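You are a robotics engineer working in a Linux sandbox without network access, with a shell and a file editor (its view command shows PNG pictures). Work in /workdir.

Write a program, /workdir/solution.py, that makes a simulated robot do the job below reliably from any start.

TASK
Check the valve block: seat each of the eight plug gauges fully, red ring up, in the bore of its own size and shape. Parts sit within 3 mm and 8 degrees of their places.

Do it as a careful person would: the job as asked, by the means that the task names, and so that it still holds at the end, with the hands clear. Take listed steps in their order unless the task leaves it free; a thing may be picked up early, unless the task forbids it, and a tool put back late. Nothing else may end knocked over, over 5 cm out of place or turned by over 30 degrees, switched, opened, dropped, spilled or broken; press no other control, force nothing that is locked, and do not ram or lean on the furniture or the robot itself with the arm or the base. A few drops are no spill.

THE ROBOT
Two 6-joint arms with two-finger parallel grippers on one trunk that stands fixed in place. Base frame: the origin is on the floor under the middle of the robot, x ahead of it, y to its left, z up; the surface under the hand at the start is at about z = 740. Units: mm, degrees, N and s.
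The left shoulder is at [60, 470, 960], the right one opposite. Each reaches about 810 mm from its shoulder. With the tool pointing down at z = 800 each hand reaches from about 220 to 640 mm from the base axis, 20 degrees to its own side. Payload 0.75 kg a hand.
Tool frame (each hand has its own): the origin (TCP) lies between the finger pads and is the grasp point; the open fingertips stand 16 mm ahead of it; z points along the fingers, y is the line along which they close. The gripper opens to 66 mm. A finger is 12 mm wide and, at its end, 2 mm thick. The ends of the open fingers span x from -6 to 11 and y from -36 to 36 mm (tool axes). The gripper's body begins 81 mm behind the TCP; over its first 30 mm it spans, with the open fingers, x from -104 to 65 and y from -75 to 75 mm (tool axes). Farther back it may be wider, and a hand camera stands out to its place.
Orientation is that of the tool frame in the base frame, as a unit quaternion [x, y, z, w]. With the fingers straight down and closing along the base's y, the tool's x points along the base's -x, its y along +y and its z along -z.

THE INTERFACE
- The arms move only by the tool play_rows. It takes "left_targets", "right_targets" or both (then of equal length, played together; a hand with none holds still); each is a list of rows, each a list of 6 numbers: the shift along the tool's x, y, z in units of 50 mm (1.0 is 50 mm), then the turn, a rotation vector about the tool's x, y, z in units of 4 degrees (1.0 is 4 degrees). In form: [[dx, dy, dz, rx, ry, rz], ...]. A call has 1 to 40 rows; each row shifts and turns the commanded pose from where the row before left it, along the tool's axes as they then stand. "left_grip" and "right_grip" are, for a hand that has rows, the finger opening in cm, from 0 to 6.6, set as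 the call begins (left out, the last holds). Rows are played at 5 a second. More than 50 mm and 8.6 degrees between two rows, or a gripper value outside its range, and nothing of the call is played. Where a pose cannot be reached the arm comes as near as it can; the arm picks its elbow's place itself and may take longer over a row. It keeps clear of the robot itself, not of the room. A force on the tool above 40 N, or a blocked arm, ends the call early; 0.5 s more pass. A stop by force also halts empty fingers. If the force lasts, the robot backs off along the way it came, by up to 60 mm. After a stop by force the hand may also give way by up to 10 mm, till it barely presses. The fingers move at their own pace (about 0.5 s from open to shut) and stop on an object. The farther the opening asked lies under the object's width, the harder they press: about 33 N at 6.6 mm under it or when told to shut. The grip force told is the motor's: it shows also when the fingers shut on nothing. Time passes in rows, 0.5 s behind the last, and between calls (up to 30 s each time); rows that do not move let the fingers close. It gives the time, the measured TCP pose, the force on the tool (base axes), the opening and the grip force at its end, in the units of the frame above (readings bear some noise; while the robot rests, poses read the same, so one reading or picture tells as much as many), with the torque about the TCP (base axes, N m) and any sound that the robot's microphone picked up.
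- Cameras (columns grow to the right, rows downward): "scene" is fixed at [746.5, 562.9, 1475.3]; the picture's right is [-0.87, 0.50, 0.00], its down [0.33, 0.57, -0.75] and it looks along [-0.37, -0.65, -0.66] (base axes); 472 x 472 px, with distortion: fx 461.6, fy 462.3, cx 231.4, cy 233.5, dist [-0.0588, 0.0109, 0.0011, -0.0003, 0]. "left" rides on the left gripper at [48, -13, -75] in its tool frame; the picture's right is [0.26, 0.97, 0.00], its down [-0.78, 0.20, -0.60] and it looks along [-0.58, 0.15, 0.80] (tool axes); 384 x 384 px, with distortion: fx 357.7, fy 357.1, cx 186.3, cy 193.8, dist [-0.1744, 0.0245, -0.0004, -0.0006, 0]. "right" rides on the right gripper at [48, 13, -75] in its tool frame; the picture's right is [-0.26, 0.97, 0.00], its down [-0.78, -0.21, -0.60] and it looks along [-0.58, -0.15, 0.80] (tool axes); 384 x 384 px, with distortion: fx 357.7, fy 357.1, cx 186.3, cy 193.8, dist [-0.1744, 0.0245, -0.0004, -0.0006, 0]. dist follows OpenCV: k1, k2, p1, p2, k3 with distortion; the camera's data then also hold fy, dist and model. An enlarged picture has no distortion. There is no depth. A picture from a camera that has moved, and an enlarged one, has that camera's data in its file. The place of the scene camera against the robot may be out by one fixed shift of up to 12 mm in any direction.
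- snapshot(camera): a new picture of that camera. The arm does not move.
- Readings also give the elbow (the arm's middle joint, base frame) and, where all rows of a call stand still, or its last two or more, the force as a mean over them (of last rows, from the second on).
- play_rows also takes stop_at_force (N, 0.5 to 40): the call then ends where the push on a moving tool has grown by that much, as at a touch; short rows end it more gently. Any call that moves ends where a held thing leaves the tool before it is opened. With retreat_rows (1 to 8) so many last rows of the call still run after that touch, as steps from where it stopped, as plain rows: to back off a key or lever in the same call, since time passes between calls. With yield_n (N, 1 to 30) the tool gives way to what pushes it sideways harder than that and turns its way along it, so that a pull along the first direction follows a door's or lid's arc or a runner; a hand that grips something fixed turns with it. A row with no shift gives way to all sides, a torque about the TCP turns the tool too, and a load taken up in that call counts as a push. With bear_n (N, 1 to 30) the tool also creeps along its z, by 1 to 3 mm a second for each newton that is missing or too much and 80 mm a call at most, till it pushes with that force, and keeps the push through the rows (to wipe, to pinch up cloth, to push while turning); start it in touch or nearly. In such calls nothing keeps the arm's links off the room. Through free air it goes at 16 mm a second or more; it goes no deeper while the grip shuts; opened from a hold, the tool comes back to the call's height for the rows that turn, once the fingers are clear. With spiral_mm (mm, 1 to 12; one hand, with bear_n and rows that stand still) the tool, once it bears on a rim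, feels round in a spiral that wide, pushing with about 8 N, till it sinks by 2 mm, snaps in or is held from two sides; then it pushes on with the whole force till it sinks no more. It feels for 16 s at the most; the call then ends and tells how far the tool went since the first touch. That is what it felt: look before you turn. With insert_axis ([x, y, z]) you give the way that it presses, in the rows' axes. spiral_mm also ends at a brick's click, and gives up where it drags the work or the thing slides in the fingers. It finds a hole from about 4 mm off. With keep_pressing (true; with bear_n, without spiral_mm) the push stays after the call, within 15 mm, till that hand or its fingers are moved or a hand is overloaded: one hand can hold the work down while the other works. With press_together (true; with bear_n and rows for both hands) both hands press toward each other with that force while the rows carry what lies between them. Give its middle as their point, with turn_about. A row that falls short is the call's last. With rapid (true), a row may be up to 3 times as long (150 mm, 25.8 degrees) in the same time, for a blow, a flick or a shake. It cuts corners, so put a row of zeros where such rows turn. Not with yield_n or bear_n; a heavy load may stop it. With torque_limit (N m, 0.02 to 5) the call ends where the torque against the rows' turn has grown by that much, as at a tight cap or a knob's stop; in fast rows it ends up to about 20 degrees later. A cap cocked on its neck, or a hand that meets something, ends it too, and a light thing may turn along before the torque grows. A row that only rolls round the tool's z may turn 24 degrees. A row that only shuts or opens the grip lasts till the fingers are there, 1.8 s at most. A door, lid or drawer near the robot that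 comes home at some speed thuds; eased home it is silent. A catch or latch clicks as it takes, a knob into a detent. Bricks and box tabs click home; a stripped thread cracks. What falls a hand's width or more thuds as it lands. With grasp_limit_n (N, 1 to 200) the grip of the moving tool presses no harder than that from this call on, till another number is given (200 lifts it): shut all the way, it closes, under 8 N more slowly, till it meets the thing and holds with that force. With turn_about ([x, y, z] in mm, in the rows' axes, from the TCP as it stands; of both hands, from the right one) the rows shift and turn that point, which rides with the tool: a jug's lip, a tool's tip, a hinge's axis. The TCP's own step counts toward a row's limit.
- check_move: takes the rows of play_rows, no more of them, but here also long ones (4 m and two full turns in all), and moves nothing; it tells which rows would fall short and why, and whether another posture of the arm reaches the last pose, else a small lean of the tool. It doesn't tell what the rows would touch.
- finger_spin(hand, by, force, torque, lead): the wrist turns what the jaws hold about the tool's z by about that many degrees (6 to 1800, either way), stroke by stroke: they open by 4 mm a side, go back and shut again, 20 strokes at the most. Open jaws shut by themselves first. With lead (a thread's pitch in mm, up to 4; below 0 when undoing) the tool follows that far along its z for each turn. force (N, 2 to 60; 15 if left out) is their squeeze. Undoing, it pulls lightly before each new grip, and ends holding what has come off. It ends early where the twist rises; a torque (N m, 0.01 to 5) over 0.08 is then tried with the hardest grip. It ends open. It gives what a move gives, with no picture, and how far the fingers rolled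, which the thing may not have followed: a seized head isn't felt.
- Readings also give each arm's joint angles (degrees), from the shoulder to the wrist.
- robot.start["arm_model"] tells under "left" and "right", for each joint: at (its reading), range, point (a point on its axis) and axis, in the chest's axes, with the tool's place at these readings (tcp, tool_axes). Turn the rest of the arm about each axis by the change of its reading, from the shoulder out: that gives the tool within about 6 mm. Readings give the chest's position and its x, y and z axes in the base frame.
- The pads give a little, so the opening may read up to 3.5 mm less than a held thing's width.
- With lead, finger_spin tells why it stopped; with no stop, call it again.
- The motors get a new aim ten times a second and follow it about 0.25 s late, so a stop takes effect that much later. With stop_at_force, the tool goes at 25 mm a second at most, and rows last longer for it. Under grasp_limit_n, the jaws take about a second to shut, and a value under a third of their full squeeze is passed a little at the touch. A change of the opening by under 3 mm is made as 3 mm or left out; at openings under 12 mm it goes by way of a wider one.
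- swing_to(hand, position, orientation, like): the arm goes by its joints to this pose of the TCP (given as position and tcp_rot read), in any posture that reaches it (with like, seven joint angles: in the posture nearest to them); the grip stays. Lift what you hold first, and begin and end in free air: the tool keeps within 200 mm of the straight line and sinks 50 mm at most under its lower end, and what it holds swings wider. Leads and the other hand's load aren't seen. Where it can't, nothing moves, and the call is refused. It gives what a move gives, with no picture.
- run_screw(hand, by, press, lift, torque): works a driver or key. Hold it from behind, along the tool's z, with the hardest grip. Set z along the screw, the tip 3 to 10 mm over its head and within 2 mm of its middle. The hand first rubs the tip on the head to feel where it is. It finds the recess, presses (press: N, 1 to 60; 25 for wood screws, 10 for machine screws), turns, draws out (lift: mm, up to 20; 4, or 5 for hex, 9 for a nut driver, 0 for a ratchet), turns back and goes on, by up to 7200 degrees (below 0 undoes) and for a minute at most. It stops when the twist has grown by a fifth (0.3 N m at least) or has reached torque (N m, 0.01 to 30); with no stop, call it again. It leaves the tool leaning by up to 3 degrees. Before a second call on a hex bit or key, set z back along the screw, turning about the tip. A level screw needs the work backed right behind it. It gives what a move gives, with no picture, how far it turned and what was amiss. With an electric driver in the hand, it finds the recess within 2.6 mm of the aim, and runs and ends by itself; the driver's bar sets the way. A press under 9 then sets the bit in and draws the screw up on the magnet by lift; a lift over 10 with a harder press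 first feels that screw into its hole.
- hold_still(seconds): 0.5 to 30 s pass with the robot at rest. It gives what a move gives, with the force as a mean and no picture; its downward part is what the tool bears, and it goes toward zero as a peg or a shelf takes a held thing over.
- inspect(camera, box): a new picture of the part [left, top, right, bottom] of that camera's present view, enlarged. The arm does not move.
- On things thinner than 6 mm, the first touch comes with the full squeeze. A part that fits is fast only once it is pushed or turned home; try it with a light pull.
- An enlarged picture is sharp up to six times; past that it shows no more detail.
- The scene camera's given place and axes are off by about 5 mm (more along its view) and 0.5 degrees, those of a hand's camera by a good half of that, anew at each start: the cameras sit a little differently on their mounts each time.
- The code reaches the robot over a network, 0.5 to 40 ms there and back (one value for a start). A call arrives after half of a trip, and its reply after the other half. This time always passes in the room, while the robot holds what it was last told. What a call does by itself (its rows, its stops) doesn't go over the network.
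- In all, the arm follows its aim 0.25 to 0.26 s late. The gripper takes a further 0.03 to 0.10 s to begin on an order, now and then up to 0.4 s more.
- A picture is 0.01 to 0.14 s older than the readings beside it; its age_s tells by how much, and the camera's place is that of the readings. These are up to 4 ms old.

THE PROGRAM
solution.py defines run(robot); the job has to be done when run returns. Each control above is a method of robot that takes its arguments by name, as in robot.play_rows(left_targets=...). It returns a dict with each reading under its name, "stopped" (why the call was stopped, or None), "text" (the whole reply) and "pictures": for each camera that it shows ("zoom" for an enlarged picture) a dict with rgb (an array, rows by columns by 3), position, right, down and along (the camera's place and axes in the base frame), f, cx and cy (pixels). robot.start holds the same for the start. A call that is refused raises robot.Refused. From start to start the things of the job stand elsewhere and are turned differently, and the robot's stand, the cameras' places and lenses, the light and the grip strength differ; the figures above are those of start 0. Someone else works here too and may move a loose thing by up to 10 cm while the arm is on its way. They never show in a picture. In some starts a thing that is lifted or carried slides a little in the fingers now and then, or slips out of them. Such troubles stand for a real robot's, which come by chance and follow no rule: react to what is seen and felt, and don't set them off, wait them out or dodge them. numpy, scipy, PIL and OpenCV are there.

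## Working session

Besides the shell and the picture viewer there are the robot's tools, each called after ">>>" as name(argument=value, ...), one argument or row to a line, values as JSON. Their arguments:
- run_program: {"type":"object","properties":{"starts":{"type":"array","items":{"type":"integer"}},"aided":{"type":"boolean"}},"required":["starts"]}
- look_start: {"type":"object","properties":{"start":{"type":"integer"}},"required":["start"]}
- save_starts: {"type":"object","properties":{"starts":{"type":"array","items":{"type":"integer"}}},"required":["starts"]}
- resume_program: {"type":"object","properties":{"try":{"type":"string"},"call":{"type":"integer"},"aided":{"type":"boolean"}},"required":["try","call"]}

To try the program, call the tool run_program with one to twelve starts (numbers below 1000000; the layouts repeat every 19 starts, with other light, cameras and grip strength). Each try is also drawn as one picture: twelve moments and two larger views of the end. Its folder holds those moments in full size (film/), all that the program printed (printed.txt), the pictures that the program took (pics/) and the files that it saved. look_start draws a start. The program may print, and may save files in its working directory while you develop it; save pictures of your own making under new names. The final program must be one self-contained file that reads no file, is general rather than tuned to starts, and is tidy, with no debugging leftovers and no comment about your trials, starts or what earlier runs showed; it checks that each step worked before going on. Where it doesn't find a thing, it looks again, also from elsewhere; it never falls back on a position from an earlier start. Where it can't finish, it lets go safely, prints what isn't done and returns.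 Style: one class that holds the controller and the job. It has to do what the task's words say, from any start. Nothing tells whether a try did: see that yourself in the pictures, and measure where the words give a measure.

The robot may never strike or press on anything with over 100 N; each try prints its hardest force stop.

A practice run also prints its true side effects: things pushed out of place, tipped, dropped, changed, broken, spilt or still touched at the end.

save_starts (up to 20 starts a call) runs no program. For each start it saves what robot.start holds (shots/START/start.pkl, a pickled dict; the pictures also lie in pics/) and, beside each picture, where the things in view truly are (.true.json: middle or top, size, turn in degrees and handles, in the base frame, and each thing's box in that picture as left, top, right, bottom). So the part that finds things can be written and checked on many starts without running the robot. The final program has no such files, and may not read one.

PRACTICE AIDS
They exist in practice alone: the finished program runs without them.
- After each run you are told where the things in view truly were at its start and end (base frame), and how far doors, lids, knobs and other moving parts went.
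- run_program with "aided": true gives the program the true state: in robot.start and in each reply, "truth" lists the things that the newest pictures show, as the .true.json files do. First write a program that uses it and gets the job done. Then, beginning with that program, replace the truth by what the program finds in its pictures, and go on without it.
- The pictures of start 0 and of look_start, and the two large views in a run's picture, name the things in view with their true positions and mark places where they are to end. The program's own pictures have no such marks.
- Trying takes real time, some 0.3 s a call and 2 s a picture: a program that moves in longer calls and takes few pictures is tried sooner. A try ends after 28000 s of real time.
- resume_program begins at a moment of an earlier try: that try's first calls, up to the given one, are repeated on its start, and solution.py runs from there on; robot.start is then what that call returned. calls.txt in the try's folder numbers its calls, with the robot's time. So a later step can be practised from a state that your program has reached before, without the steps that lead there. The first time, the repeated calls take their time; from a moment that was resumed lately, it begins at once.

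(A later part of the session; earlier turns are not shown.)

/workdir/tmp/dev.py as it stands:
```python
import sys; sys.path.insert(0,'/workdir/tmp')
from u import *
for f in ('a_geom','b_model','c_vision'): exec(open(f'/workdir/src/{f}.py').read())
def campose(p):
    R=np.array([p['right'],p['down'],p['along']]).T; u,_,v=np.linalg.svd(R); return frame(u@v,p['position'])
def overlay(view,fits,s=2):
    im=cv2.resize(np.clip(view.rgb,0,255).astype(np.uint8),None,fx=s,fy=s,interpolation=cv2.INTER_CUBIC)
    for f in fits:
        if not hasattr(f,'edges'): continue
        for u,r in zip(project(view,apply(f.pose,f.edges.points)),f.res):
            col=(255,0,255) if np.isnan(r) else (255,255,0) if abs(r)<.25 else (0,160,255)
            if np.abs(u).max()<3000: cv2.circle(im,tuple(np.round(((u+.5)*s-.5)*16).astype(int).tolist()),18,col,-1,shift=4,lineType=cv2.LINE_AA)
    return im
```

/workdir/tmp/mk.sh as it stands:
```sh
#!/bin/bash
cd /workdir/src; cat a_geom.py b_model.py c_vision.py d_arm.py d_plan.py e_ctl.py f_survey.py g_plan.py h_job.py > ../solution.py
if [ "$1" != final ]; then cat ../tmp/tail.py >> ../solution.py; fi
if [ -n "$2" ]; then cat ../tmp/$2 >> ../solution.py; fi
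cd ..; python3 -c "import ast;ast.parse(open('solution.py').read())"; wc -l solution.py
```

```bash
cd /workdir && cat src/f_survey.py src/g_plan.py
```

```text
    def measure_grip(self, arm, views=None):
        """Find how the gauge sits in the fingers."""
        pose, others = inv(arm.eye) @ arm.grip, self.bodies(arm, arm.held)
        views = views or [self.picture(arm, apply(pose, box(16, 16, 0, LENGTH)))]
        shape, turn = GAUGE[arm.held.kind], twist(arm.held.kind, 6)
        result = fit(views, shape, pose, others, [3, 3, 3, 3, 3, turn], (2.5, 1.5, 0.9, 0.6, 0.5))
        if result.share < 0.62:
            views = [self.picture(arm), *views]
            pivot = shift(TIP_X, 0, 9)
            for tilt in (0, -12, 12, -25, 25):
                start = match_colours(views[0], inv(arm.eye) @ pivot @ frame(ry(tilt)) @ inv(pivot) @ arm.grip, others, 15)
                start = fit(views, GAUGE[None], start, others, [8, 8, 8, 10, 10, 0.01], (4, 3, 2, 1.2)).pose
                result = max(result, fit(views, shape, start, others, [3, 3, 3, 3, 3, turn], (2, 1, 0.6, 0.5)), key=lambda r: r.share)
        if result.coloured < 0.35:
            raise RuntimeError("the gauge doesn't show between the fingers")
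        arm.grip = arm.eye @ result.pose

    def filled(self):
        return [gauge.kind for gauge in self.gauges if gauge.seated]

    def place_block(self, pose, doubt):
        """Note a new pose of the block, and carry the seated gauges along."""
        for gauge in self.gauges:
            if gauge.seated:
                gauge.pose = pose @ inv(self.block.pose) @ gauge.pose
        self.block = Record(pose=pose, doubt=doubt)

    def look_at_block(self, arm, bore=None):
        """Set the arm's errors by the block, and measure the grip in the same pictures; a bore gets a closer look."""
        wide, pose = self.picture(arm), inv(self.camera(arm)) @ self.block.pose
        seen = visible_edges(*solid_edges(BLOCK, pose), pose, self.bodies(arm), 2).seen
        views, flat = [wide], seen[:, :2] / seen[:, 2:]
        for corner in rectangle(-0.57, 0.57, -0.57, 0.57):
            if (np.abs(flat / corner - 0.5) < 0.5).all(1).sum() > 12:
                views.append(self.picture(arm, np.array([[*corner, 1], [0, 0, 1]]) * 100))
        if bore is not None:
            views.append(self.picture(arm, apply(pose @ bore, box(16, 16, 0, 15))))
        if arm.held:
            self.measure_grip(arm, views + [self.picture(arm, apply(inv(arm.eye) @ arm.grip, box(14, 14, 0, LENGTH)))])
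        others = self.bodies(arm)
        reaches = (3, 2, 1.2, 0.7, 0.5, 0.4)
        result = fit(views, BLOCK, pose, others, [2, 2, 2, 0.6, 0.6, 0.6], reaches)
        if bore is None and (result.share < 0.65 or not arm.located):
            start = match_block(wide, pose, 40, (-6, -3, 0, 3, 6), (-14, 0, 14), self.filled())
            starts = [fit([wide], BLOCK, start, others, [20, 20, 20, 4, 4, 4], (5, 4, 3, 2)).pose]
            starts += [match_block(wide, pose, 12, [0], [0], self.filled())] + [pose @ shift(*step, 0) for step in polygon(6, 4)]
            result = max(result, *(fit(views, BLOCK, start, others, [3, 3, 3, 1, 1, 1], reaches) for start in starts),
                         key=lambda result: result.share)
        if bore is not None and result.count < 40:
            return
        moved = np.linalg.norm((inv(pose) @ result.pose)[:2, 3])
        if result.share < 0.45 or (arm.located and moved > 15):
            raise RuntimeError("the block isn't where it was")
        block = Record(pose=self.block.pose, doubt=self.block.doubt)
        self.learn(arm, block, result)
        self.place_block(block.pose, [0.2, 0.2, 0, 0, 0, 0.05])
        arm.located = True

    def view_block(self, arm, near, kind=None):
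        """Go where the block shows well, most of all the bore of this kind, and look at it."""
        parts = [(part.points[part.points[:, 2] == 0][::4], 3.0 if name == kind else 1.0)
                 for part, name in zip(BLOCK, ["outline", *BORES]) if name not in self.filled()]
        points = apply(self.block.pose, np.vstack([points for points, _ in parts]))
        weights = np.concatenate([np.full(len(points), weight) for points, weight in parts])
        self.travel(arm, self.viewpoint(arm, points, weights, near))
        self.look_at_block(arm)

    def overlook(self, arm):
        """Take the open hand to where the whole block shows, from a somewhat different side after each setback."""
        middle = self.block.pose[:3, 3]
        near = frame(pointing(heading(middle - arm.shoulder) + 25 * wrap(self.setbacks, 3), 5), middle)
        self.travel(arm, self.viewpoint(arm, apply(self.block.pose, box(60, 105, 0, 0)), np.ones(8), near), 66)

    def locate(self, arm):
        """Before an arm's first work, find its fingers before its camera, and the arm against the block."""
        if arm.located:
            return
        self.park(self.arms[arm.side < 0])
        self.overlook(arm)
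        result = find_fingers(self.picture(arm), inv(arm.eye), arm.gap)
        if result.share > 0.3:
            arm.eye = inv(result.pose)
        self.look_at_block(arm)

    def rate_kinds(self, gauge, view, pose, others, weight):
        """Add what a view says about a standing gauge's kind and turn; gives the fit for each likely kind."""
        ends, fits = likely_ends(view, pose, others), {}
        likely = {*sorted(ends, key=lambda kind: -ends[kind][0])[:3], gauge.kind} - {None}
        for kind in likely:
            period, turn = BORES[kind][0], ends[kind][1]
            start = pose @ frame(rz(wrap(turn, period) if period else 0))
            fits[kind] = fit([view], GAUGE[kind], start, others, [3, 3, 3, 1, 1, twist(kind, 10)], (1.5, 1, 0.6, 0.5))
        worst = min(result.share for result in fits.values())
        for index, kind in enumerate(BORES):
            gauge.votes[index] += weight * (ends[kind][0] + 2 * (fits[kind].share if kind in fits else worst))
            gauge.turns[kind] = heading((inv(pose) @ fits[kind].pose)[:3, 0]) if kind in fits else ends[kind][1]
        gauge.turns = {kind: heading(gauge.pose[:3, 0]) + turn for kind, turn in gauge.turns.items()}
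        return fits

    def name_gauges(self):
        """Share out the kinds that are still wanted among the standing gauges, and turn each as its kind shows it."""
        standing = [gauge for gauge in self.gauges if not gauge.seated and gauge.pose is not None and gauge.turns]
        taken = [gauge.kind for gauge in self.gauges if gauge.seated or gauge.pose is None]
        wanted = [index for index, kind in enumerate(BORES) if kind not in taken]
        votes = np.array([gauge.votes[wanted] for gauge in standing]).reshape(len(standing), len(wanted))
        names = dict(zip(*linear_sum_assignment(votes, maximize=True)))
        for index, gauge in enumerate(standing):
            kind = list(BORES)[wanted[names[index]]] if index in names else None
            if kind and kind != gauge.kind:
                gauge.pose = frame(rz(gauge.turns[kind]), gauge.pose[:3, 3])
            gauge.kind = kind

    def look_at_gauge(self, arm, gauge, reach, naming=False):
        """Find a loose gauge with the hand's camera, within reach of where the map has it."""
        pose, others = inv(self.camera(arm)) @ gauge.pose, self.bodies(arm, gauge)
        seen = apply(pose, box(9, 9, 30, 71))
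        if not naming and (np.abs(seen[:, :2]) < 0.55 * seen[:, 2:]).all(1).sum() < 4:
            return
        view = self.picture(arm, apply(pose, box(12 + reach, 12 + reach, 0, LENGTH)))
        turn = 1.5 if upright(gauge.pose) else 8
        start = match_colours(view, pose, others, reach)
        result = fit([view], GAUGE[None], start, others, [reach, reach, reach, turn, turn, 0.01], (3, 3, 2, 1, 0.6))
        if result.coloured < 0.45:
            raise RuntimeError("a gauge isn't where it was")
        if naming and upright(gauge.pose):
            kind, fits = gauge.kind, self.rate_kinds(gauge, view, result.pose, others, 4)
            self.name_gauges()
            if gauge.kind == kind and kind:
                gauge.pose, result = frame(rz(gauge.turns[kind]), gauge.pose[:3, 3]), fits[kind]
            else:
                return
        elif gauge.kind:
            result = fit([view], GAUGE[gauge.kind], result.pose, others, [3, 3, 3, turn, turn, twist(gauge.kind, 5)], (1.5, 1, 0.6, 0.5))
        self.learn(arm, gauge, result)

    def sits(self, arm, gauge):
        """Whether a camera shows the gauge fully down in its bore."""
        pose = inv(self.camera(arm)) @ gauge.pose
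        view = self.picture(arm, apply(pose, box(18, 18, BORE_DEPTH, LENGTH + 10)))
        spread = [0.7, 0.7, 5, 0.3, 0.3, twist(gauge.kind, 2)]
        result = fit([view], GAUGE[gauge.kind], pose, self.bodies(arm, gauge), spread, (3, 2, 1.2, 0.7))
        return result.coloured > 0.4 and (inv(pose) @ result.pose)[2, 3] < 3

    # ------------------------------------------------------------ surveying

    def check_seated(self):
        """Drop from the map each seated gauge that neither the scene camera nor a closer look finds in its bore."""
        doubtful = [gauge for gauge in self.gauges if gauge.seated and not self.sits(None, gauge)]
        if doubtful and not self.holder():
            arm = min(self.arms, key=lambda arm: np.linalg.norm(arm.shoulder - self.block.pose[:3, 3]))
            self.overlook(arm)
            self.look_at_block(arm)
            for gauge in doubtful:
                gauge.seated = self.sits(arm, gauge)
            self.gauges = [gauge for gauge in self.gauges if gauge.seated]
            self.park(arm)

    def block_guesses(self, arm, wide):
        """Enlarged pictures and poses from which to fit the block: where the map has it, then wherever it seems to show."""
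        camera, filled = self.camera(arm), self.filled()
        if self.block:
            pose = inv(camera) @ self.block.pose
            yield self.picture(arm, apply(pose, box(58, 104, -26, 0))), pose
        start = match_block(wide, inv(camera) @ shift(*WORK_MIDDLE, BLOCK_TOP), 300, range(0, 360, 4), [0], filled)
        view = self.picture(arm, apply(start, box(66, 112, -26, 0)))
        pose = match_block(view, start, 9, [*range(-4, 5, 2), *range(176, 185, 2)], [0], filled)
        for step in [(0, 0), *polygon(6, 5), *polygon(10, 11)]:
            yield view, pose @ shift(*step, 0)

    def find_block(self, arm, wide):
        """Search a whole picture for the block, and measure it in an enlarged one; tells whether it is there."""
        camera = self.camera(arm)
        for view, pose in self.block_guesses(arm, wide):
            hiding = [(body, pose @ bore_pose(kind) @ shift(0, 0, -BORE_DEPTH)) for kind in self.filled() for body in GAUGE[kind]]
            hiding += [(body, inv(arm.eye)) for body in finger_solids(arm.gap)] if arm else []
            result = fit([view], BLOCK, pose, hiding, [10, 10, 10, 1, 1, 3], (4, 3, 2, 1.2, 0.8))
            if result.share > 0.42 and result.count > 120:
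                break
        else:
            return False
        found = camera @ result.pose
        if not self.block and not arm:
            self.scene = shift(0, 0, BLOCK_TOP - found[2, 3]) @ self.scene
        found = frame(rz(heading(found[:3, 0])), [*found[:2, 3], BLOCK_TOP])
        change = log(inv(self.block.pose) @ found) if self.block else np.full(6, np.inf)
        if np.linalg.norm(change[:3]) > 7 or abs(change[5]) > 3:
            self.place_block(found, [5, 5, 0, 0, 0, 2] if self.block else [0.2, 0.2, 0, 0, 0, 0.05])
        return True

    def find_gauges(self, arm, wide):
        """Take a closer look at each patch of green that no known gauge accounts for."""
        camera, tried = self.camera(arm), []
        while len(self.gauges) < len(BORES) and len(tried) < 12:
            places = [place for place in green_patches(wide, camera, stray_colours(wide, camera, self.bodies(arm), 3))
                      if all(np.linalg.norm(place - other) > 15 for other in tried)]
            if not places:
                break
            view, others = self.picture(arm, apply(inv(camera), places[0] + box(40, 40, -25, 45))), self.bodies(arm)
            score, pose = guess_gauge(view, camera, stray_colours(view, camera, others, 1), (0, 25, 45, 70, 90))
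            if score < 0.5 or not self.add_gauge(arm, pose):
                tried.append(places[0])
        if not arm:
            self.clutter = green_patches(wide, camera, stray_colours(wide, camera, self.bodies(arm), 9))

    def footing(self, eye, handle):
        """The foot of an upright gauge whose handle shows at this point: in a bore, on the block or on the table."""
        def foot(height):
            return np.r_[(eye + (handle - eye) * (height + 50 - eye[2]) / (handle - eye)[2])[:2], height]

        def on_block(point):
            return (np.abs(apply(inv(self.block.pose), point)[:2]) < [46, 92]).all()

        feet = [foot(BLOCK_TOP - BORE_DEPTH)]
        if all(np.linalg.norm(self.seat_pose(kind)[:3, 3] - feet[0]) > 5 for kind in BORES):
            feet = [foot(height) for height in (TABLE, BLOCK_TOP) if on_block(foot(height)) == (height == BLOCK_TOP)]
        return min(feet or [foot(BLOCK_TOP - 9)], key=lambda point: abs(point[2] + 50 - handle[2]))

    def add_gauge(self, arm, pose):
        """Measure what looks like a gauge at about this pose, and enter it in the map if it is one."""
        camera, others = self.camera(arm), self.bodies(arm)
        view = self.picture(arm, apply(inv(camera) @ pose, box(25, 25, -8, LENGTH + 8)))
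        turn = 2 if upright(pose) else 15
        result = fit([view], GAUGE[None], inv(camera) @ pose, others, [20, 20, 20, turn, turn, 0.01], (5, 4, 3, 2, 1, 0.7))
        if result.coloured < 0.45:
            return False
        pose = camera @ result.pose
        gauge = Record(kind=None, pose=pose, doubt=[10, 10, 10, 8, 8, 0], seated=False, misses=0, votes=np.zeros(len(BORES)),
                       turns={})
        if upright(pose):
            foot = self.footing(camera[:3, 3], apply(pose, 50 * UP))
            gauge.pose, gauge.doubt = frame(rz(heading(pose[:3, 0])), foot), [5, 5, 0 if foot[2] == TABLE else 8, 0, 0, 20]
            self.rate_kinds(gauge, view, result.pose, others, 1)
        self.gauges.append(gauge)
        return True

    def survey(self):
        """Map the block and the loose gauges with the scene camera, and with the hands' cameras where that misses any."""
        for arm in self.arms:
            self.park(arm)
        self.gauges = [gauge for gauge in self.gauges if gauge.seated or gauge.pose is None]
        wide = self.picture(None)
        found = self.find_block(None, wide)
        self.table = map_table(wide, self.scene, self.block.pose[:3, 3] if self.block else WORK_MIDDLE)
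        self.spots = bare_spots(self.table, [WORK_MIDDLE[0] - 130, 0]) or self.spots
        if found:
            self.check_seated()
            self.find_gauges(None, wide)
        for arm, azimuth in ((arm, azimuth * arm.side) for arm in self.arms for azimuth in (60, 35, 10)):
            if (found and len(self.gauges) == len(BORES)) or self.holder():
                break
            self.park(self.arms[arm.side < 0])
            self.travel(arm, frame(pointing(azimuth, 0), arm.shoulder + rz(azimuth) @ [330, 0, 100]), 66)
            wide = self.picture(arm)
            found = found or self.find_block(arm, wide)
            if found:
                self.find_gauges(arm, wide)
        if not found:
            raise RuntimeError("the block doesn't show")
        self.name_gauges()

    def check_scene(self):
        """Make sure that no gauge shows anywhere else than the map has it."""
        wide = self.picture(None)
        for place in green_patches(wide, self.scene, stray_colours(wide, self.scene, self.bodies(None), 11)):
            if all(np.linalg.norm(place - other) > 20 for other in self.clutter):
                raise RuntimeError("something on the table has moved")

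    # ------------------------------------------------------------ planning

    def seat_pose(self, kind):
        return self.block.pose @ bore_pose(kind) @ shift(0, 0, -BORE_DEPTH)

    def posts(self, without):
        """The block and the other gauges as posts to keep clear of; a loose gauge gets a wider berth."""
        posts = [(*apply(self.block.pose, [0, y, RADIUS - 56]), 56) for y in (-52, 0, 52)]
        for gauge in self.gauges:
            if gauge is not without and gauge.pose is not None:
                for height in (70,) if upright(gauge.pose) else (12, 41, 70):
                    posts.append((*(apply(gauge.pose, height * UP) + 12 * UP), RADIUS + (0 if gauge.seated else 5)))
        return posts

    def pick_costs(self, arm, hands, pose, posts, gap=OPEN_GAP):
        """For each grasp, the cost of putting the hand so to a gauge at this pose; one like a grasp that has failed costs more."""
        tools = pose @ hands
        cost = effort(arm, tools, gap, posts, self.table) + excess(np.degrees(np.arccos(np.clip(-tools[..., 2, 2], -1, 1))), 20, 20)
        for failed in arm.failed:
            cost += 6 * np.exp(-np.square((tools - failed)[..., :3, :] / [0.7, 0.7, 0.7, 25]).sum((-2, -1)))
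        return cost

    def seat_costs(self, arm, gauge, hands, posts):
        """For each grasp, the cost of seating the gauge with it, and the gauge's turn in its bore."""
        seat, lean = self.seat_pose(gauge.kind), leaning(hands)
        cost = effort(arm, seat @ hands, RELEASE_GAP, posts, self.table, apply(seat, BORE_DEPTH * UP))
        cost += excess(lean, 20, 6) + excess(-lean, 3, 6) + np.where(np.abs(lean) > 40, np.inf, 0)
        return best_turn(cost, BORES[gauge.kind][0])

    def stand_costs(self, arm, gauge, hands):
        """For each grasp, the cost of standing the gauge on a bare spot and seating it from there, and its pose there."""
        posts = self.posts(gauge)
        best, poses = np.full(hands.shape[:2], np.inf), np.zeros(hands.shape)
        seating = [self.seat_costs(other, gauge, STANDING_GRASPS, posts)[0] if gauge.kind else 0 for other in self.arms]
        for spot, tightness in self.spots:
            if room(spot[None, None], posts[3:])[0] < 30:
                continue
            picks = [self.pick_costs(other, STANDING_GRASPS, shift(*spot), posts) for other in self.arms]
            again = [min((np.roll(pick, -step, 1) + seat).min() for pick, seat in zip(picks, seating)) for step in range(72)]
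            cost, turns = best_turn(effort(arm, shift(*spot) @ hands, OPEN_GAP, posts, self.table), 0, np.minimum(again, 40) + tightness)
            better = cost < best
            best[better], poses[better] = cost[better], shift(*spot) @ turns[better]
        return best + DETOUR, poses

    def lay_pose(self, arm):
        """Where to lay the held gauge level on a bare spot, turned so that it can be stood up from there."""
        posts, hands, best = self.posts(arm.held), spun([inv(arm.grip)]), (np.inf, None)
        standing = [self.stand_costs(other, arm.held, LYING_GRASPS)[0] for other in self.arms]
        for spot, tightness in self.spots:
            for azimuth in range(0, 360, 45):
                pose = frame(rz(azimuth) @ ry(90), spot + RADIUS * UP) @ shift(0, 0, -LENGTH / 2)
                cost = effort(arm, pose @ hands, OPEN_GAP, posts, self.table)[0] + 3 * tightness
                cost += excess(-room(apply(pose, box(0, 0, 0, LENGTH))[None], posts)[0], -30, 5)
                if cost.min() < best[0]:
                    again = min((self.pick_costs(other, LYING_GRASPS, pose, posts) + stand).min()
                                for other, stand in zip(self.arms, standing))
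                    best = min(best, (cost.min() + min(again, 2 * RELAY), pose @ TURNS[cost.argmin()]), key=lambda pair: pair[0])
        return best[1]

    def plan(self, gauge):
        """The cost of each grasp of a loose gauge with each arm, the grasps, and how urgent its bore is.

        A bore is urgent if it will be much harder to get at once the others are filled.
        """
        hands, posts = STANDING_GRASPS if upright(gauge.pose) else LYING_GRASPS, self.posts(gauge)
        picks = np.array([self.pick_costs(arm, hands, gauge.pose, posts) for arm in self.arms])
        cost, urgency = picks + (np.inf if upright(gauge.pose) else RELAY), 0
        if gauge.kind:
            crowded = [(*apply(self.seat_pose(kind), LENGTH * UP), RADIUS) for kind in BORES if kind != gauge.kind]
            now, later = (np.array([self.seat_costs(arm, gauge, hands, around)[0] for arm in self.arms]) for around in (posts, crowded))
            cost = picks + now
            urgency = min((picks + later).min(), later.min() + DETOUR, 99) - min(cost.min(), now.min() + DETOUR, 99)
        if cost.min() > DETOUR + 2:
            cost = np.minimum(cost, picks + [self.stand_costs(arm, gauge, hands)[0] for arm in self.arms])
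        return cost, hands, urgency

    def choose(self):
        """The next step with its arm, gauge and grasp; a lying gauge that can't be taken where it is gets dragged clear."""
        choices = []
        for gauge in (gauge for gauge in self.gauges if not gauge.seated):
            (cost, hands, urgency), step, gap = self.plan(gauge), self.pick, OPEN_GAP
            tries = sum(np.linalg.norm(tool[:3, 3] - apply(gauge.pose, 52 * UP)) < 35 for arm in self.arms for tool in arm.failed)
            if not upright(gauge.pose) and (tries % 2 or cost.min() > RELAY + 8):
                drags = np.array([self.pick_costs(arm, CRADLES, gauge.pose, self.posts(gauge)[3:], DRAG_GAP) for arm in self.arms])
                if np.isfinite(drags.min()):
                    cost, hands, step, gap = drags + 2 * RELAY, CRADLES, self.drag, DRAG_GAP
            if np.isfinite(cost.min()) and tries < 8:
                side, lean, turn = np.unravel_index(cost.argmin(), cost.shape)
                arm, hand = self.arms[side], hands[lean, turn]
                alone, hemmed = (effort(arm, (gauge.pose @ hand)[None], gap, posts, self.table)[0] for posts in ([], self.posts(gauge)[3:]))
                choices.append((0.05 * cost.min() + hemmed - alone - urgency + tries, step, arm, gauge, hand))
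        return min(choices, key=lambda choice: choice[0])[1:] if choices else None
```

```bash
cd /workdir && cat src/h_job.py; cat tmp/sum.py tmp/show.py tmp/ed.py
```

```text
    # ------------------------------------------------------------ handling

    def approach(self, arm, gauge, hand, gap):
        """Bring the tool close above this pose in a gauge's frame; tells whether the plan still holds after a closer look."""
        self.park(self.arms[arm.side < 0])
        self.locate(arm)
        kind, planned = gauge.kind, gauge.pose
        arm.failed.append(planned @ hand)
        points = apply(planned, box(22, 22, 20, LENGTH))
        self.travel(arm, self.viewpoint(arm, points, np.ones(8), planned @ hand, gauge), OPEN_GAP)
        self.look_at_gauge(arm, gauge, 18, naming=True)
        change = log(inv(planned) @ gauge.pose)
        if gauge.kind != kind or np.linalg.norm(change[:3]) > 15 or np.linalg.norm(change[3:]) > 12:
            arm.failed.pop()
            return False
        self.travel(arm, gauge.pose @ hand)
        self.check_scene()
        self.glide(arm, shift(0, 0, 42) @ gauge.pose @ hand)
        self.look_at_gauge(arm, gauge, 8)
        if gap != OPEN_GAP:
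            self.set_gap(arm, gap)
        return True

    def drag(self, arm, gauge, hand):
        """Press the fingertips on a lying gauge's handle and draw it to where the table is most open."""
        if not self.approach(arm, gauge, hand, DRAG_GAP):
            return
        ways = level(polygon(16, 1), 0)
        swept = apply(gauge.pose, np.outer([5, 41, 77], UP))[:, None, None] + ways * np.array([20, 35, 50, 65])[:, None, None]
        merit = np.minimum(space_at(self.table, swept), 30).sum((0, 1)) + 20 * ways @ rz(140 * self.setbacks)[0]
        merit -= 20 * np.clip(15 - room(swept.reshape(-1, len(ways), 3).swapaxes(0, 1), self.posts(gauge)[3:]), 0, 30)
        tool = gauge.pose @ hand
        self.stroke(arm, shift(0, 0, 9) @ tool)
        self.push(arm, (self.tool(arm) - tool)[2, 3])
        self.glide(arm, shift(*45 * ways[merit.argmax()]) @ tool, 4, free=False)
        self.survey()

    def pick(self, arm, gauge, hand):
        """Take a gauge with the tool at this pose in the gauge's frame, and lift it."""
        if not self.approach(arm, gauge, hand, OPEN_GAP):
            return
        self.glide(arm, gauge.pose @ hand, 8)
        self.look_at_gauge(arm, gauge, 5)
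        for strokes in range(4):
            miss = np.linalg.norm((self.tool(arm) - gauge.pose @ hand)[:3, 3] * [1, 1, 0.6])
            if miss < 1.8 + 0.5 * strokes:
                break
            if strokes == 3 or (strokes and miss > 6):
                arm.trim = np.zeros(6)
                raise RuntimeError("the hand doesn't get to the gauge")
            self.stroke(arm, gauge.pose @ hand)
        self.set_gap(arm, 0)
        if not 19 < arm.gap < 25:
            self.set_gap(arm, OPEN_GAP)
            raise RuntimeError("the fingers didn't close on the handle")
        arm.failed.pop()
        if upright(gauge.pose) and not gauge.doubt[2]:
            self.spots.append((gauge.pose[:3, 3], 1.0))
        arm.held, arm.grip, gauge.pose, gauge.misses = gauge, inv(self.tool(arm)) @ gauge.pose, None, 0
        self.rise(arm)

    def let_go(self, arm, gap):
        gauge, arm.held = arm.held, None
        gauge.pose = self.tool(arm) @ arm.grip
        self.set_gap(arm, gap)
        return gauge

    def deliver(self, arm):
        """Seat the held gauge if this grip is fit for that, else put it on the table for a better one."""
        gauge = arm.held
        self.park(self.arms[arm.side < 0])
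        self.rise(arm)
        if gauge.misses > 3:
            return self.put_down(arm)
        self.measure_grip(arm)
        hands, cost = spun([inv(arm.grip)]), np.inf
        if gauge.kind and gauge.misses < 2:
            cost, turn = (values[0, 0] for values in self.seat_costs(arm, gauge, hands, self.posts(gauge)))
        if cost > DETOUR:
            detour, pose = (values[0, 0] for values in self.stand_costs(arm, gauge, hands))
            if detour < cost and (detour < RELAY + 10 or abs(leaning(inv(arm.grip))) < 75):
                return self.stand(arm, pose)
        return self.seat(arm, turn) if np.isfinite(cost) else self.put_down(arm)

    def put_down(self, arm):
        """Lower the held gauge to a bare spot and let go: level if it is held across the fingers, else as it hangs."""
        pose = self.lay_pose(arm) if abs(leaning(inv(arm.grip))) > 45 else None
        if pose is None:
            tools = np.array([shift(*spot) @ TURNS @ inv(arm.grip) for spot, _ in self.spots]).reshape(-1, 4, 4)
            tool = tools[effort(arm, tools, OPEN_GAP, self.posts(arm.held), self.table).argmin()]
        else:
            tool = pose @ inv(arm.grip)
        self.travel(arm, tool)
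        self.glide(arm, shift(0, 0, 8) @ tool)
        self.stroke(arm, shift(0, 0, 4) @ tool)
        self.push(arm, (self.tool(arm) - tool)[2, 3] + 3)
        self.let_go(arm, OPEN_GAP)
        self.survey()

    def stand(self, arm, pose):
        """Feel for the table with the gauge's tip, then set the gauge down squarely at that height."""
        def hand(height):
            return shift(0, 0, height) @ pose @ inv(arm.grip)

        def tip():
            return log(inv(pose) @ self.tool(arm) @ arm.grip)

        self.travel(arm, hand(0))
        self.check_scene()
        self.glide(arm, hand(25))
        self.measure_grip(arm)
        self.stroke(arm, hand(7))
        for depth in (-4, -9, -14):
            self.glide(arm, hand(depth), 3, free=False)
            if tip()[2] > depth + 2.5:
                break
        else:
            raise RuntimeError("the gauge's tip finds no table")
        self.measure_grip(arm)
        table = tip()[2]
        for _ in range(4):
            self.stroke(arm, hand(table + 2.5))
            self.measure_grip(arm)
            self.push(arm, tip()[2] - table + 1)
            self.measure_grip(arm)
            if np.linalg.norm(tip()[3:5]) < 1.5 and tip()[2] < table + 1.2:
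                break
        gauge = self.let_go(arm, OPEN_GAP + 4)
        gauge.pose, gauge.doubt = frame(rz(heading(gauge.pose[:3, 0])), [*gauge.pose[:2, 3], TABLE]), [5, 5, 0, 0, 0, 20]
        self.look_at_gauge(arm, gauge, 5)
        self.rise(arm)
        if not gauge.kind:
            self.survey()

    def seat(self, arm, turn):
        """Put the held gauge into its bore, lifting and aiming again while its tip meets the top, and let go once it is in."""
        gauge = arm.held
        bore = bore_pose(gauge.kind) @ turn

        def hand(height, x=0, y=0):
            return self.block.pose @ bore @ shift(x, y, height) @ inv(arm.grip)

        def tip():
            return log(inv(self.block.pose @ bore) @ self.tool(arm) @ arm.grip)

        self.view_block(arm, hand(0), gauge.kind)
        self.travel(arm, hand(0))
        self.measure_grip(arm)
        self.glide(arm, hand(24))
        self.stroke(arm, hand(7))
        for x, y in [(0, 0)] * 2 + list(polygon(4, 0.8)):
            self.look_at_block(arm, bore)
            for strokes in range(4):
                self.stroke(arm, hand(2.5, x, y))
                if np.hypot(*(tip()[:2] - [x, y])) < 0.7 and tip()[2] < 4.5:
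                    break
            self.push(arm, tip()[2] + 5)
            self.measure_grip(arm)
            if tip()[2] < -2.5:
                self.glide(arm, hand(-BORE_DEPTH - 1, x, y), 3, free=False)
                self.measure_grip(arm)
                if tip()[2] < 4 - BORE_DEPTH:
                    break
            self.glide(arm, shift(0, 0, 7 - tip()[2]) @ self.tool(arm), 5, free=False)
        else:
            gauge.misses += 1
            self.rise(arm)
            return
        self.let_go(arm, RELEASE_GAP)
        gauge.pose = self.seat_pose(gauge.kind) @ turn
        gauge.seated = self.sits(arm, gauge)
        self.rise(arm)
        if not gauge.seated:
            raise RuntimeError("the gauge isn't down in its bore")

    # ------------------------------------------------------------ the whole job

    def holder(self):
        return next((arm for arm in self.arms if arm.held), None)

    def begin(self):
        self.survey()
        for arm in self.arms:
            self.locate(arm)
        return True

    def recover(self):
        """After a setback, feel whether a held gauge is still in the fingers, and map the table anew."""
        arm = self.holder()
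        if arm:
            arm.held.misses += 1
            self.set_gap(arm, 0)
        self.survey()

    def advance(self):
        """Do the next step; gives True once even a new survey shows nothing more that can be done."""
        if self.holder():
            return self.deliver(self.holder())
        choice = self.choose()
        if not choice:
            self.survey()
            choice = self.choose()
        return choice[0](*choice[1:]) if choice else True

    def finish(self):
        """Put down what is still held and take the hands away."""
        if self.holder():
            self.put_down(self.holder())
        for arm in self.arms:
            self.park(arm)
        return True

    def repeat(self, step, limit):
        """Go on with a step until it tells that it is through, with a recovery after each setback."""
        failures = 0
        for _ in range(limit):
            try:
                if self.recover() if failures else step():
                    return
                failures = 0
            except (RuntimeError, self.robot.Refused) as setback:
                print("Looking again:", setback)
                self.setbacks, failures = self.setbacks + 1, failures + 1
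                if failures > 4:
                    return

    def run(self):
        self.repeat(self.begin, 6)
        self.repeat(self.advance, 100)
        self.repeat(self.finish, 5)
        missing = [kind for kind in BORES if kind not in self.filled()]
        print("Not seated: " + ", ".join(missing) if missing else "All eight gauges are seated.")


def run(robot):
    GaugeJob(robot).run()
import sys,glob,re
for f in sorted(glob.glob(f'/workdir/runs/{sys.argv[1]}*/trace.txt')):
    out=[];L=open(f).read().split('\n'); i=0
    for i,l in enumerate(L):
        if l.startswith('PICK'): w=re.match(r'PICK (.*) (left|right) lean (\S+)',l); out.append('| %s%s%s'%(w[1][:3],w[2][0].upper(),w[3]))
        elif l.startswith('SEAT') or l.startswith('STAND'):
            k=i+1
            while k<len(L) and L[k].startswith(' '): k+=1
            B=L[i:k]; out.append('%s%d/%d%s'%('s' if l[1]=='E' else 'T',sum('stroke' in b for b in B),sum('look_at_block' in b and 'look_at_block' not in a for a,b in zip(B,B[1:]))-1 if l[1]=='E' else 0,'X' if any('HELD STILL' in b for b in B) else ''))
        elif l.startswith('!!') or l.startswith('END') or ('WRONG' in l and 'G None' not in l) or l.startswith('Trace'): out.append('[SLIP]' if 'left the tool' in l else '['+l[:110]+']')
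        elif l.startswith('LAY') or l.startswith('DRAG'): out.append(l[:4])
        elif l.startswith('SURVEY'): out.append('SV')
    out=[o for i,o in enumerate(out) if o not in out[max(0,i-2):i] or o[0]!='[']
    print(f.split('/')[-2],' '.join(out)[:1200])
from dev import *
def lg(run): return pickle.load(open(glob.glob(f'/workdir/runs/{run}*/log.pkl')[0],'rb'))
def vw(j): return prepare(dict(rgb=cv2.imdecode(np.frombuffer(j['jpg'],np.uint8),1),f=j['f'],cx=j['cx'],cy=j['cy']))
def ov(e,k=0,s=2):
    v=vw(e[2][k]); v.rgb=255*(v.rgb/255)**.8; im=overlay(v,[Record(pose=e[4],edges=Record(points=e[5]),res=e[6])],s)
    return cv2.putText(im,'%s %s %.2f'%(e[0],e[1],e[7]),(5,25),0,.9,(255,255,0),2)
if __name__=='__main__':
    ims=[]
    for a in sys.argv[1:]:
        if '_' in a: L=lg(a); continue
        i,k=(a+':0').split(':')[:2]; ims.append(ov(L[int(i)],int(k)))
    save('z.png',mont(ims,3 if len(ims)>4 else 2,500 if len(ims)>4 else 640))
def sub(f,a,b,n=1):
    p='/workdir/src/'+f; s=open(p).read(); assert s.count(a)>=1,(f,a)
    if n==1: assert s.count(a)==1,(f,a,s.count(a))
    open(p,'w').write(s.replace(a,b))
def between(f,a,b,new):
    p='/workdir/src/'+f; s=open(p).read(); i=s.index(a); j=s.index(b,i) if b else len(s)
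    open(p,'w').write(s[:i]+new+s[j:])
```

```bash
cd /workdir && tmp/mk.sh dev
```

```text
1524 solution.py
```

>>> run_program(
  starts=[1,16,14,5],
  aided=true,
)

```text
start 1: the program ran to its end; ended at 456 s after 573 calls; force stops 0; side effects: none; picture: runs/031_start1/film.png
truly, at the start (base frame, mm): square plug gauge middle [324.0, 149.0, 781.0], turned 176.0 degrees; small round plug gauge middle [363.0, -57.0, 781.0], turned -34.0 degrees; triangle plug gauge middle [522.0, 135.0, 781.0], turned -133.0 degrees; large round plug gauge middle [308.0, -77.0, 781.0], turned 4.0 degrees; medium round plug gauge middle [325.0, -230.0, 781.0], turned -98.0 degrees; flat plug gauge middle [632.0, -201.0, 781.0], turned -19.0 degrees; hexagon plug gauge middle [588.0, -128.0, 781.0], turned -162.0 degrees; half round plug gauge middle [323.0, -134.0, 781.0], turned 18.0 degrees; valve block middle [448.0, -112.0, 753.0], turned -90.0 degrees; gauge holder middle [458.0, -267.0, 748.0], turned -90.0 degrees; gauge holder middle [458.0, 43.0, 748.0], turned -90.0 degrees; brown mailer right inner wall middle [390.0, 270.0, 741.0], turned to 0.0 degrees (shut 90.0, open 0.0); brown mailer right wall top middle [390.0, 297.0, 741.0], turned to 0.0 degrees (shut 90.0, open 0.0); brown mailer right front ear middle [314.0, 330.0, 741.0], turned to -0.0 degrees (shut 90.0, open 0.0); brown mailer right outer wall middle [390.0, 325.0, 741.0], turned to -0.0 degrees (shut 90.0, open 0.0); gauge block case middle [553.0, 228.0, 752.0], turned -4.0 degrees
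truly, at the end (base frame, mm): square plug gauge middle [471.0, -181.0, 789.0], turned -150.0 degrees; small round plug gauge middle [425.0, -135.0, 789.0], turned -42.0 degrees; triangle plug gauge middle [471.0, -43.0, 789.0], turned -170.0 degrees; large round plug gauge middle [425.0, -43.0, 789.0], turned 3.0 degrees; medium round plug gauge middle [471.0, -135.0, 789.0], turned -89.0 degrees; flat plug gauge middle [425.0, -89.0, 789.0], turned -35.0 degrees; hexagon plug gauge middle [425.0, -181.0, 789.0], turned -130.0 degrees; half round plug gauge middle [471.0, -89.0, 789.0], turned 55.0 degrees; brown mailer front wall middle [313.0, 438.0, 741.0], turned to 0.0 degrees (shut 90.0, open 0.0); brown mailer middle [390.0, 438.0, 741.0], turned -90.0 degrees; brown mailer back wall middle [467.0, 438.0, 741.0], turned to -0.0 degrees (shut 90.0, open 0.0); brown mailer right front ear middle [314.0, 330.0, 741.0], turned to -0.0 degrees (shut 90.0, open 0.0); brown mailer right outer wall middle [390.0, 325.0, 741.0], turned to -0.0 degrees (shut 90.0, open 0.0); brown mailer lid middle [542.0, 438.0, 741.0], turned to -0.0 degrees (shut 90.0, open 0.0); brown mailer right wall top middle [390.0, 297.0, 741.0], turned to 0.0 degrees (shut 90.0, open 0.0); brown mailer right back ear middle [466.0, 330.0, 741.0], turned to 0.0 degrees (shut 90.0, open 0.0)
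truly, parts that move: brown mailer right inner wall turns from 90 (shut) to 0 (open) degrees: 0 at the start, 0 to 0 on the way, 0 at the end; brown mailer right wall top turns from 90 (shut) to 0 (open) degrees: 0 at the start, 0 to 0 on the way, 0 at the end; brown mailer right front ear turns from 90 (shut) to 0 (open) degrees: -0 at the start, -0 to -0 on the way, -0 at the end; brown mailer right outer wall turns from 90 (shut) to 0 (open) degrees: -0 at the start, -0 to -0 on the way, -0 at the end; brown mailer front wall turns from 90 (shut) to 0 (open) degrees: 0 at the start, 0 to 0 on the way, 0 at the end; brown mailer back wall turns from 90 (shut) to 0 (open) degrees: -0 at the start, -0 to -0 on the way, -0 at the end; brown mailer lid turns from 90 (shut) to 0 (open) degrees: -0 at the start, -0 to -0 on the way, -0 at the end; brown mailer right back ear turns from 90 (shut) to 0 (open) degrees: 0 at the start, 0 to 0 on the way, 0 at the end
All eight gauges are seated.
END t=455 c=573 pictures 234 cpu 22

start 16: the program ran to its end; ended at 419 s after 497 calls; force stops 0; side effects: none; picture: runs/031_start16/film.png
truly, at the start (base frame, mm): square plug gauge middle [286.0, 273.0, 781.0], turned -125.0 degrees; small round plug gauge middle [533.0, 346.0, 781.0], turned -65.0 degrees; triangle plug gauge middle [598.0, 91.0, 781.0], turned -58.0 degrees; large round plug gauge middle [530.0, 147.0, 781.0], turned 25.0 degrees; medium round plug gauge middle [367.0, -124.0, 781.0], turned 117.0 degrees; flat plug gauge middle [330.0, 53.0, 781.0], turned -134.0 degrees; hexagon plug gauge middle [644.0, 179.0, 781.0], turned -79.0 degrees; half round plug gauge middle [626.0, 31.0, 781.0], turned 62.0 degrees; gauge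 holder middle [458.0, -67.0, 748.0], turned -90.0 degrees; valve block middle [448.0, 88.0, 753.0], turned -90.0 degrees; gauge holder middle [458.0, 243.0, 748.0], turned -90.0 degrees; brown mailer right inner wall middle [390.0, 470.0, 741.0], turned to 0.0 degrees (shut 90.0, open 0.0); gauge block case middle [553.0, 428.0, 752.0], turned -4.0 degrees; brown mailer right wall top middle [390.0, 497.0, 741.0], turned to 0.0 degrees (shut 90.0, open 0.0); brown mailer right outer wall middle [390.0, 525.0, 741.0], turned to -0.0 degrees (shut 90.0, open 0.0); brown mailer right back ear middle [466.0, 530.0, 741.0], turned to 0.0 degrees (shut 90.0, open 0.0)
truly, at the end (base frame, mm): square plug gauge middle [471.0, 19.0, 789.0], turned -150.0 degrees; small round plug gauge middle [425.0, 65.0, 789.0], turned -110.0 degrees; triangle plug gauge middle [471.0, 157.0, 789.0], turned -50.0 degrees; large round plug gauge middle [425.0, 157.0, 789.0], turned 18.0 degrees; medium round plug gauge middle [471.0, 65.0, 789.0], turned 136.0 degrees; flat plug gauge middle [425.0, 111.0, 789.0], turned -35.0 degrees; hexagon plug gauge middle [425.0, 19.0, 789.0], turned -130.0 degrees; half round plug gauge middle [471.0, 111.0, 789.0], turned 55.0 degrees; brown mailer right front ear middle [314.0, 530.0, 741.0], turned to -0.0 degrees (shut 90.0, open 0.0); brown mailer front wall middle [313.0, 638.0, 741.0], turned to 0.0 degrees (shut 90.0, open 0.0); brown mailer right outer wall middle [390.0, 525.0, 741.0], turned to -0.0 degrees (shut 90.0, open 0.0); brown mailer middle [390.0, 638.0, 741.0], turned -90.0 degrees; brown mailer right wall top middle [390.0, 497.0, 741.0], turned to 0.0 degrees (shut 90.0, open 0.0); brown mailer right inner wall middle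 [390.0, 470.0, 741.0], turned to 0.0 degrees (shut 90.0, open 0.0); brown mailer left front ear middle [314.0, 746.0, 741.0], turned to -0.0 degrees (shut 90.0, open 0.0); brown mailer right back ear middle [466.0, 530.0, 741.0], turned to 0.0 degrees (shut 90.0, open 0.0)
truly, parts that move: brown mailer right inner wall turns from 90 (shut) to 0 (open) degrees: 0 at the start, 0 to 0 on the way, 0 at the end; brown mailer right wall top turns from 90 (shut) to 0 (open) degrees: 0 at the start, 0 to 0 on the way, 0 at the end; brown mailer right outer wall turns from 90 (shut) to 0 (open) degrees: -0 at the start, -0 to -0 on the way, -0 at the end; brown mailer right back ear turns from 90 (shut) to 0 (open) degrees: 0 at the start, 0 to 0 on the way, 0 at the end; brown mailer right front ear turns from 90 (shut) to 0 (open) degrees: -0 at the start, -0 to -0 on the way, -0 at the end; brown mailer front wall turns from 90 (shut) to 0 (open) degrees: 0 at the start, 0 to 0 on the way, 0 at the end; brown mailer left front ear turns from 90 (shut) to 0 (open) degrees: -0 at the start, -0 to -0 on the way, -0 at the end; brown mailer right lid wing turns from 90 (shut) to 0 (open) degrees: 0 at the start, 0 to 0 on the way, 0 at the end
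Looking again: the left arm was stopped: stopped in row 5 (left hand): the held thing left the tool; the commanded pose is now the measured one
Looking again: the gauge has left the fingers
All eight gauges are seated.
END t=419 c=497 pictures 218 cpu 37

start 14: the program ran to its end; ended at 501 s after 537 calls; force stops 0; side effects: none; picture: runs/031_start14/film.png
truly, at the start (base frame, mm): square plug gauge middle [281.0, -90.0, 781.0], turned 97.0 degrees; small round plug gauge middle [348.0, 234.0, 781.0], turned -174.0 degrees; triangle plug gauge middle [610.0, 130.0, 781.0], turned 39.0 degrees; large round plug gauge middle [489.0, -13.0, 781.0], turned -174.0 degrees; medium round plug gauge middle [281.0, 16.0, 781.0], turned 41.0 degrees; flat plug gauge middle [618.0, -65.0, 781.0], turned -161.0 degrees; hexagon plug gauge middle [269.0, -226.0, 781.0], turned -147.0 degrees; half round plug gauge middle [561.0, 47.0, 781.0], turned 60.0 degrees; gauge holder middle [408.0, 143.0, 748.0], turned -90.0 degrees; valve block middle [398.0, -12.0, 753.0], turned -90.0 degrees; gauge holder middle [408.0, -167.0, 748.0], turned -90.0 degrees; brown mailer right inner wall middle [340.0, 370.0, 741.0], turned to 0.0 degrees (shut 90.0, open 0.0); gauge block case middle [503.0, 328.0, 752.0], turned -4.0 degrees; brown mailer right wall top middle [340.0, 397.0, 741.0], turned to 0.0 degrees (shut 90.0, open 0.0); brown mailer right outer wall middle [340.0, 425.0, 741.0], turned to -0.0 degrees (shut 90.0, open 0.0)
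truly, at the end (base frame, mm): square plug gauge middle [421.0, -81.0, 789.0], turned 120.0 degrees; small round plug gauge middle [375.0, -35.0, 789.0], turned 169.0 degrees; triangle plug gauge middle [421.0, 57.0, 789.0], turned -50.0 degrees; large round plug gauge middle [375.0, 57.0, 789.0], turned 179.0 degrees; medium round plug gauge middle [421.0, -35.0, 789.0], turned 28.0 degrees; flat plug gauge middle [375.0, 11.0, 789.0], turned 145.0 degrees; hexagon plug gauge middle [375.0, -81.0, 789.0], turned -10.0 degrees; half round plug gauge middle [421.0, 11.0, 789.0], turned 55.0 degrees; brown mailer front wall middle [263.0, 538.0, 741.0], turned to 0.0 degrees (shut 90.0, open 0.0); brown mailer middle [340.0, 538.0, 741.0], turned -90.0 degrees; brown mailer left front ear middle [264.0, 646.0, 741.0], turned to -0.0 degrees (shut 90.0, open 0.0); brown mailer left outer wall middle [340.0, 651.0, 741.0], turned to -0.0 degrees (shut 90.0, open 0.0); brown mailer right front ear middle [264.0, 430.0, 741.0], turned to -0.0 degrees (shut 90.0, open 0.0); brown mailer back wall middle [417.0, 538.0, 741.0], turned to -0.0 degrees (shut 90.0, open 0.0); brown mailer left wall top middle [340.0, 679.0, 741.0], turned to 0.0 degrees (shut 90.0, open 0.0); brown mailer right outer wall middle [340.0, 425.0, 741.0], turned to -0.0 degrees (shut 90.0, open 0.0)
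truly, parts that move: brown mailer right inner wall turns from 90 (shut) to 0 (open) degrees: 0 at the start, 0 to 0 on the way, 0 at the end; brown mailer right wall top turns from 90 (shut) to 0 (open) degrees: 0 at the start, 0 to 0 on the way, 0 at the end; brown mailer right outer wall turns from 90 (shut) to 0 (open) degrees: -0 at the start, -0 to -0 on the way, -0 at the end; brown mailer front wall turns from 90 (shut) to 0 (open) degrees: 0 at the start, 0 to 0 on the way, 0 at the end; brown mailer left front ear turns from 90 (shut) to 0 (open) degrees: -0 at the start, -0 to -0 on the way, -0 at the end; brown mailer left outer wall turns from 90 (shut) to 0 (open) degrees: -0 at the start, -0 to -0 on the way, -0 at the end; brown mailer back wall turns from 90 (shut) to 0 (open) degrees: -0 at the start, -0 to -0 on the way, -0 at the end; brown mailer left wall top turns from 90 (shut) to 0 (open) degrees: 0 at the start, 0 to 0 on the way, 0 at the end
All eight gauges are seated.
END t=500 c=537 pictures 224 cpu 33

start 5: the program ran to its end; ended at 450 s after 454 calls; force stops 0; side effects: none; picture: runs/031_start5/film.png
truly, at the start (base frame, mm): square plug gauge middle [570.0, 81.0, 781.0], turned 32.0 degrees; small round plug gauge middle [311.0, -100.0, 781.0], turned -91.0 degrees; triangle plug gauge middle [319.0, 67.0, 781.0], turned -86.0 degrees; large round plug gauge middle [657.0, 10.0, 781.0], turned 13.0 degrees; medium round plug gauge middle [280.0, -141.0, 781.0], turned -168.0 degrees; flat plug gauge middle [628.0, -270.0, 781.0], turned -53.0 degrees; hexagon plug gauge middle [472.0, -377.0, 781.0], turned -11.0 degrees; half round plug gauge middle [557.0, -172.0, 781.0], turned -146.0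 degrees; gauge holder middle [458.0, -317.0, 748.0], turned -90.0 degrees; valve block middle [448.0, -162.0, 753.0], turned -90.0 degrees; gauge holder middle [458.0, -7.0, 748.0], turned -90.0 degrees; brown mailer right inner wall middle [390.0, 220.0, 741.0], turned to 0.0 degrees (shut 90.0, open 0.0); brown mailer right wall top middle [390.0, 247.0, 741.0], turned to 0.0 degrees (shut 90.0, open 0.0); brown mailer right front ear middle [314.0, 280.0, 741.0], turned to -0.0 degrees (shut 90.0, open 0.0); brown mailer right outer wall middle [390.0, 275.0, 741.0], turned to -0.0 degrees (shut 90.0, open 0.0); gauge block case middle [553.0, 178.0, 752.0], turned -4.0 degrees
truly, at the end (base frame, mm): square plug gauge middle [471.0, -231.0, 789.0], turned 30.0 degrees; small round plug gauge middle [425.0, -185.0, 789.0], turned -105.0 degrees; triangle plug gauge middle [471.0, -93.0, 789.0], turned -50.0 degrees; large round plug gauge middle [425.0, -93.0, 789.0], turned -151.0 degrees; medium round plug gauge middle [471.0, -185.0, 789.0], turned -169.0 degrees; flat plug gauge middle [425.0, -139.0, 789.0], turned -35.0 degrees; hexagon plug gauge middle [425.0, -231.0, 789.0], turned 110.0 degrees; half round plug gauge middle [471.0, -139.0, 789.0], turned 55.0 degrees; brown mailer front wall middle [313.0, 388.0, 741.0], turned to 0.0 degrees (shut 90.0, open 0.0); brown mailer middle [390.0, 388.0, 741.0], turned -90.0 degrees; brown mailer back wall middle [467.0, 388.0, 741.0], turned to -0.0 degrees (shut 90.0, open 0.0); brown mailer right front ear middle [314.0, 280.0, 741.0], turned to -0.0 degrees (shut 90.0, open 0.0); gauge holder middle [458.0, -317.0, 748.0], turned -90.0 degrees; brown mailer lid middle [542.0, 388.0, 741.0], turned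 to -0.0 degrees (shut 90.0, open 0.0); brown mailer right outer wall middle [390.0, 275.0, 741.0], turned to -0.0 degrees (shut 90.0, open 0.0); brown mailer right wall top middle [390.0, 247.0, 741.0], turned to 0.0 degrees (shut 90.0, open 0.0)
truly, parts that move: brown mailer right inner wall turns from 90 (shut) to 0 (open) degrees: 0 at the start, 0 to 0 on the way, 0 at the end; brown mailer right wall top turns from 90 (shut) to 0 (open) degrees: 0 at the start, 0 to 0 on the way, 0 at the end; brown mailer right front ear turns from 90 (shut) to 0 (open) degrees: -0 at the start, -0 to -0 on the way, -0 at the end; brown mailer right outer wall turns from 90 (shut) to 0 (open) degrees: -0 at the start, -0 to -0 on the way, -0 at the end; brown mailer front wall turns from 90 (shut) to 0 (open) degrees: 0 at the start, 0 to 0 on the way, 0 at the end; brown mailer back wall turns from 90 (shut) to 0 (open) degrees: -0 at the start, -0 to -0 on the way, -0 at the end; brown mailer lid turns from 90 (shut) to 0 (open) degrees: -0 at the start, -0 to -0 on the way, -0 at the end; brown mailer right back ear turns from 90 (shut) to 0 (open) degrees: 0 at the start, 0 to 0 on the way, 0 at the end
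All eight gauges are seated.
END t=449 c=454 pictures 209 cpu 41
```

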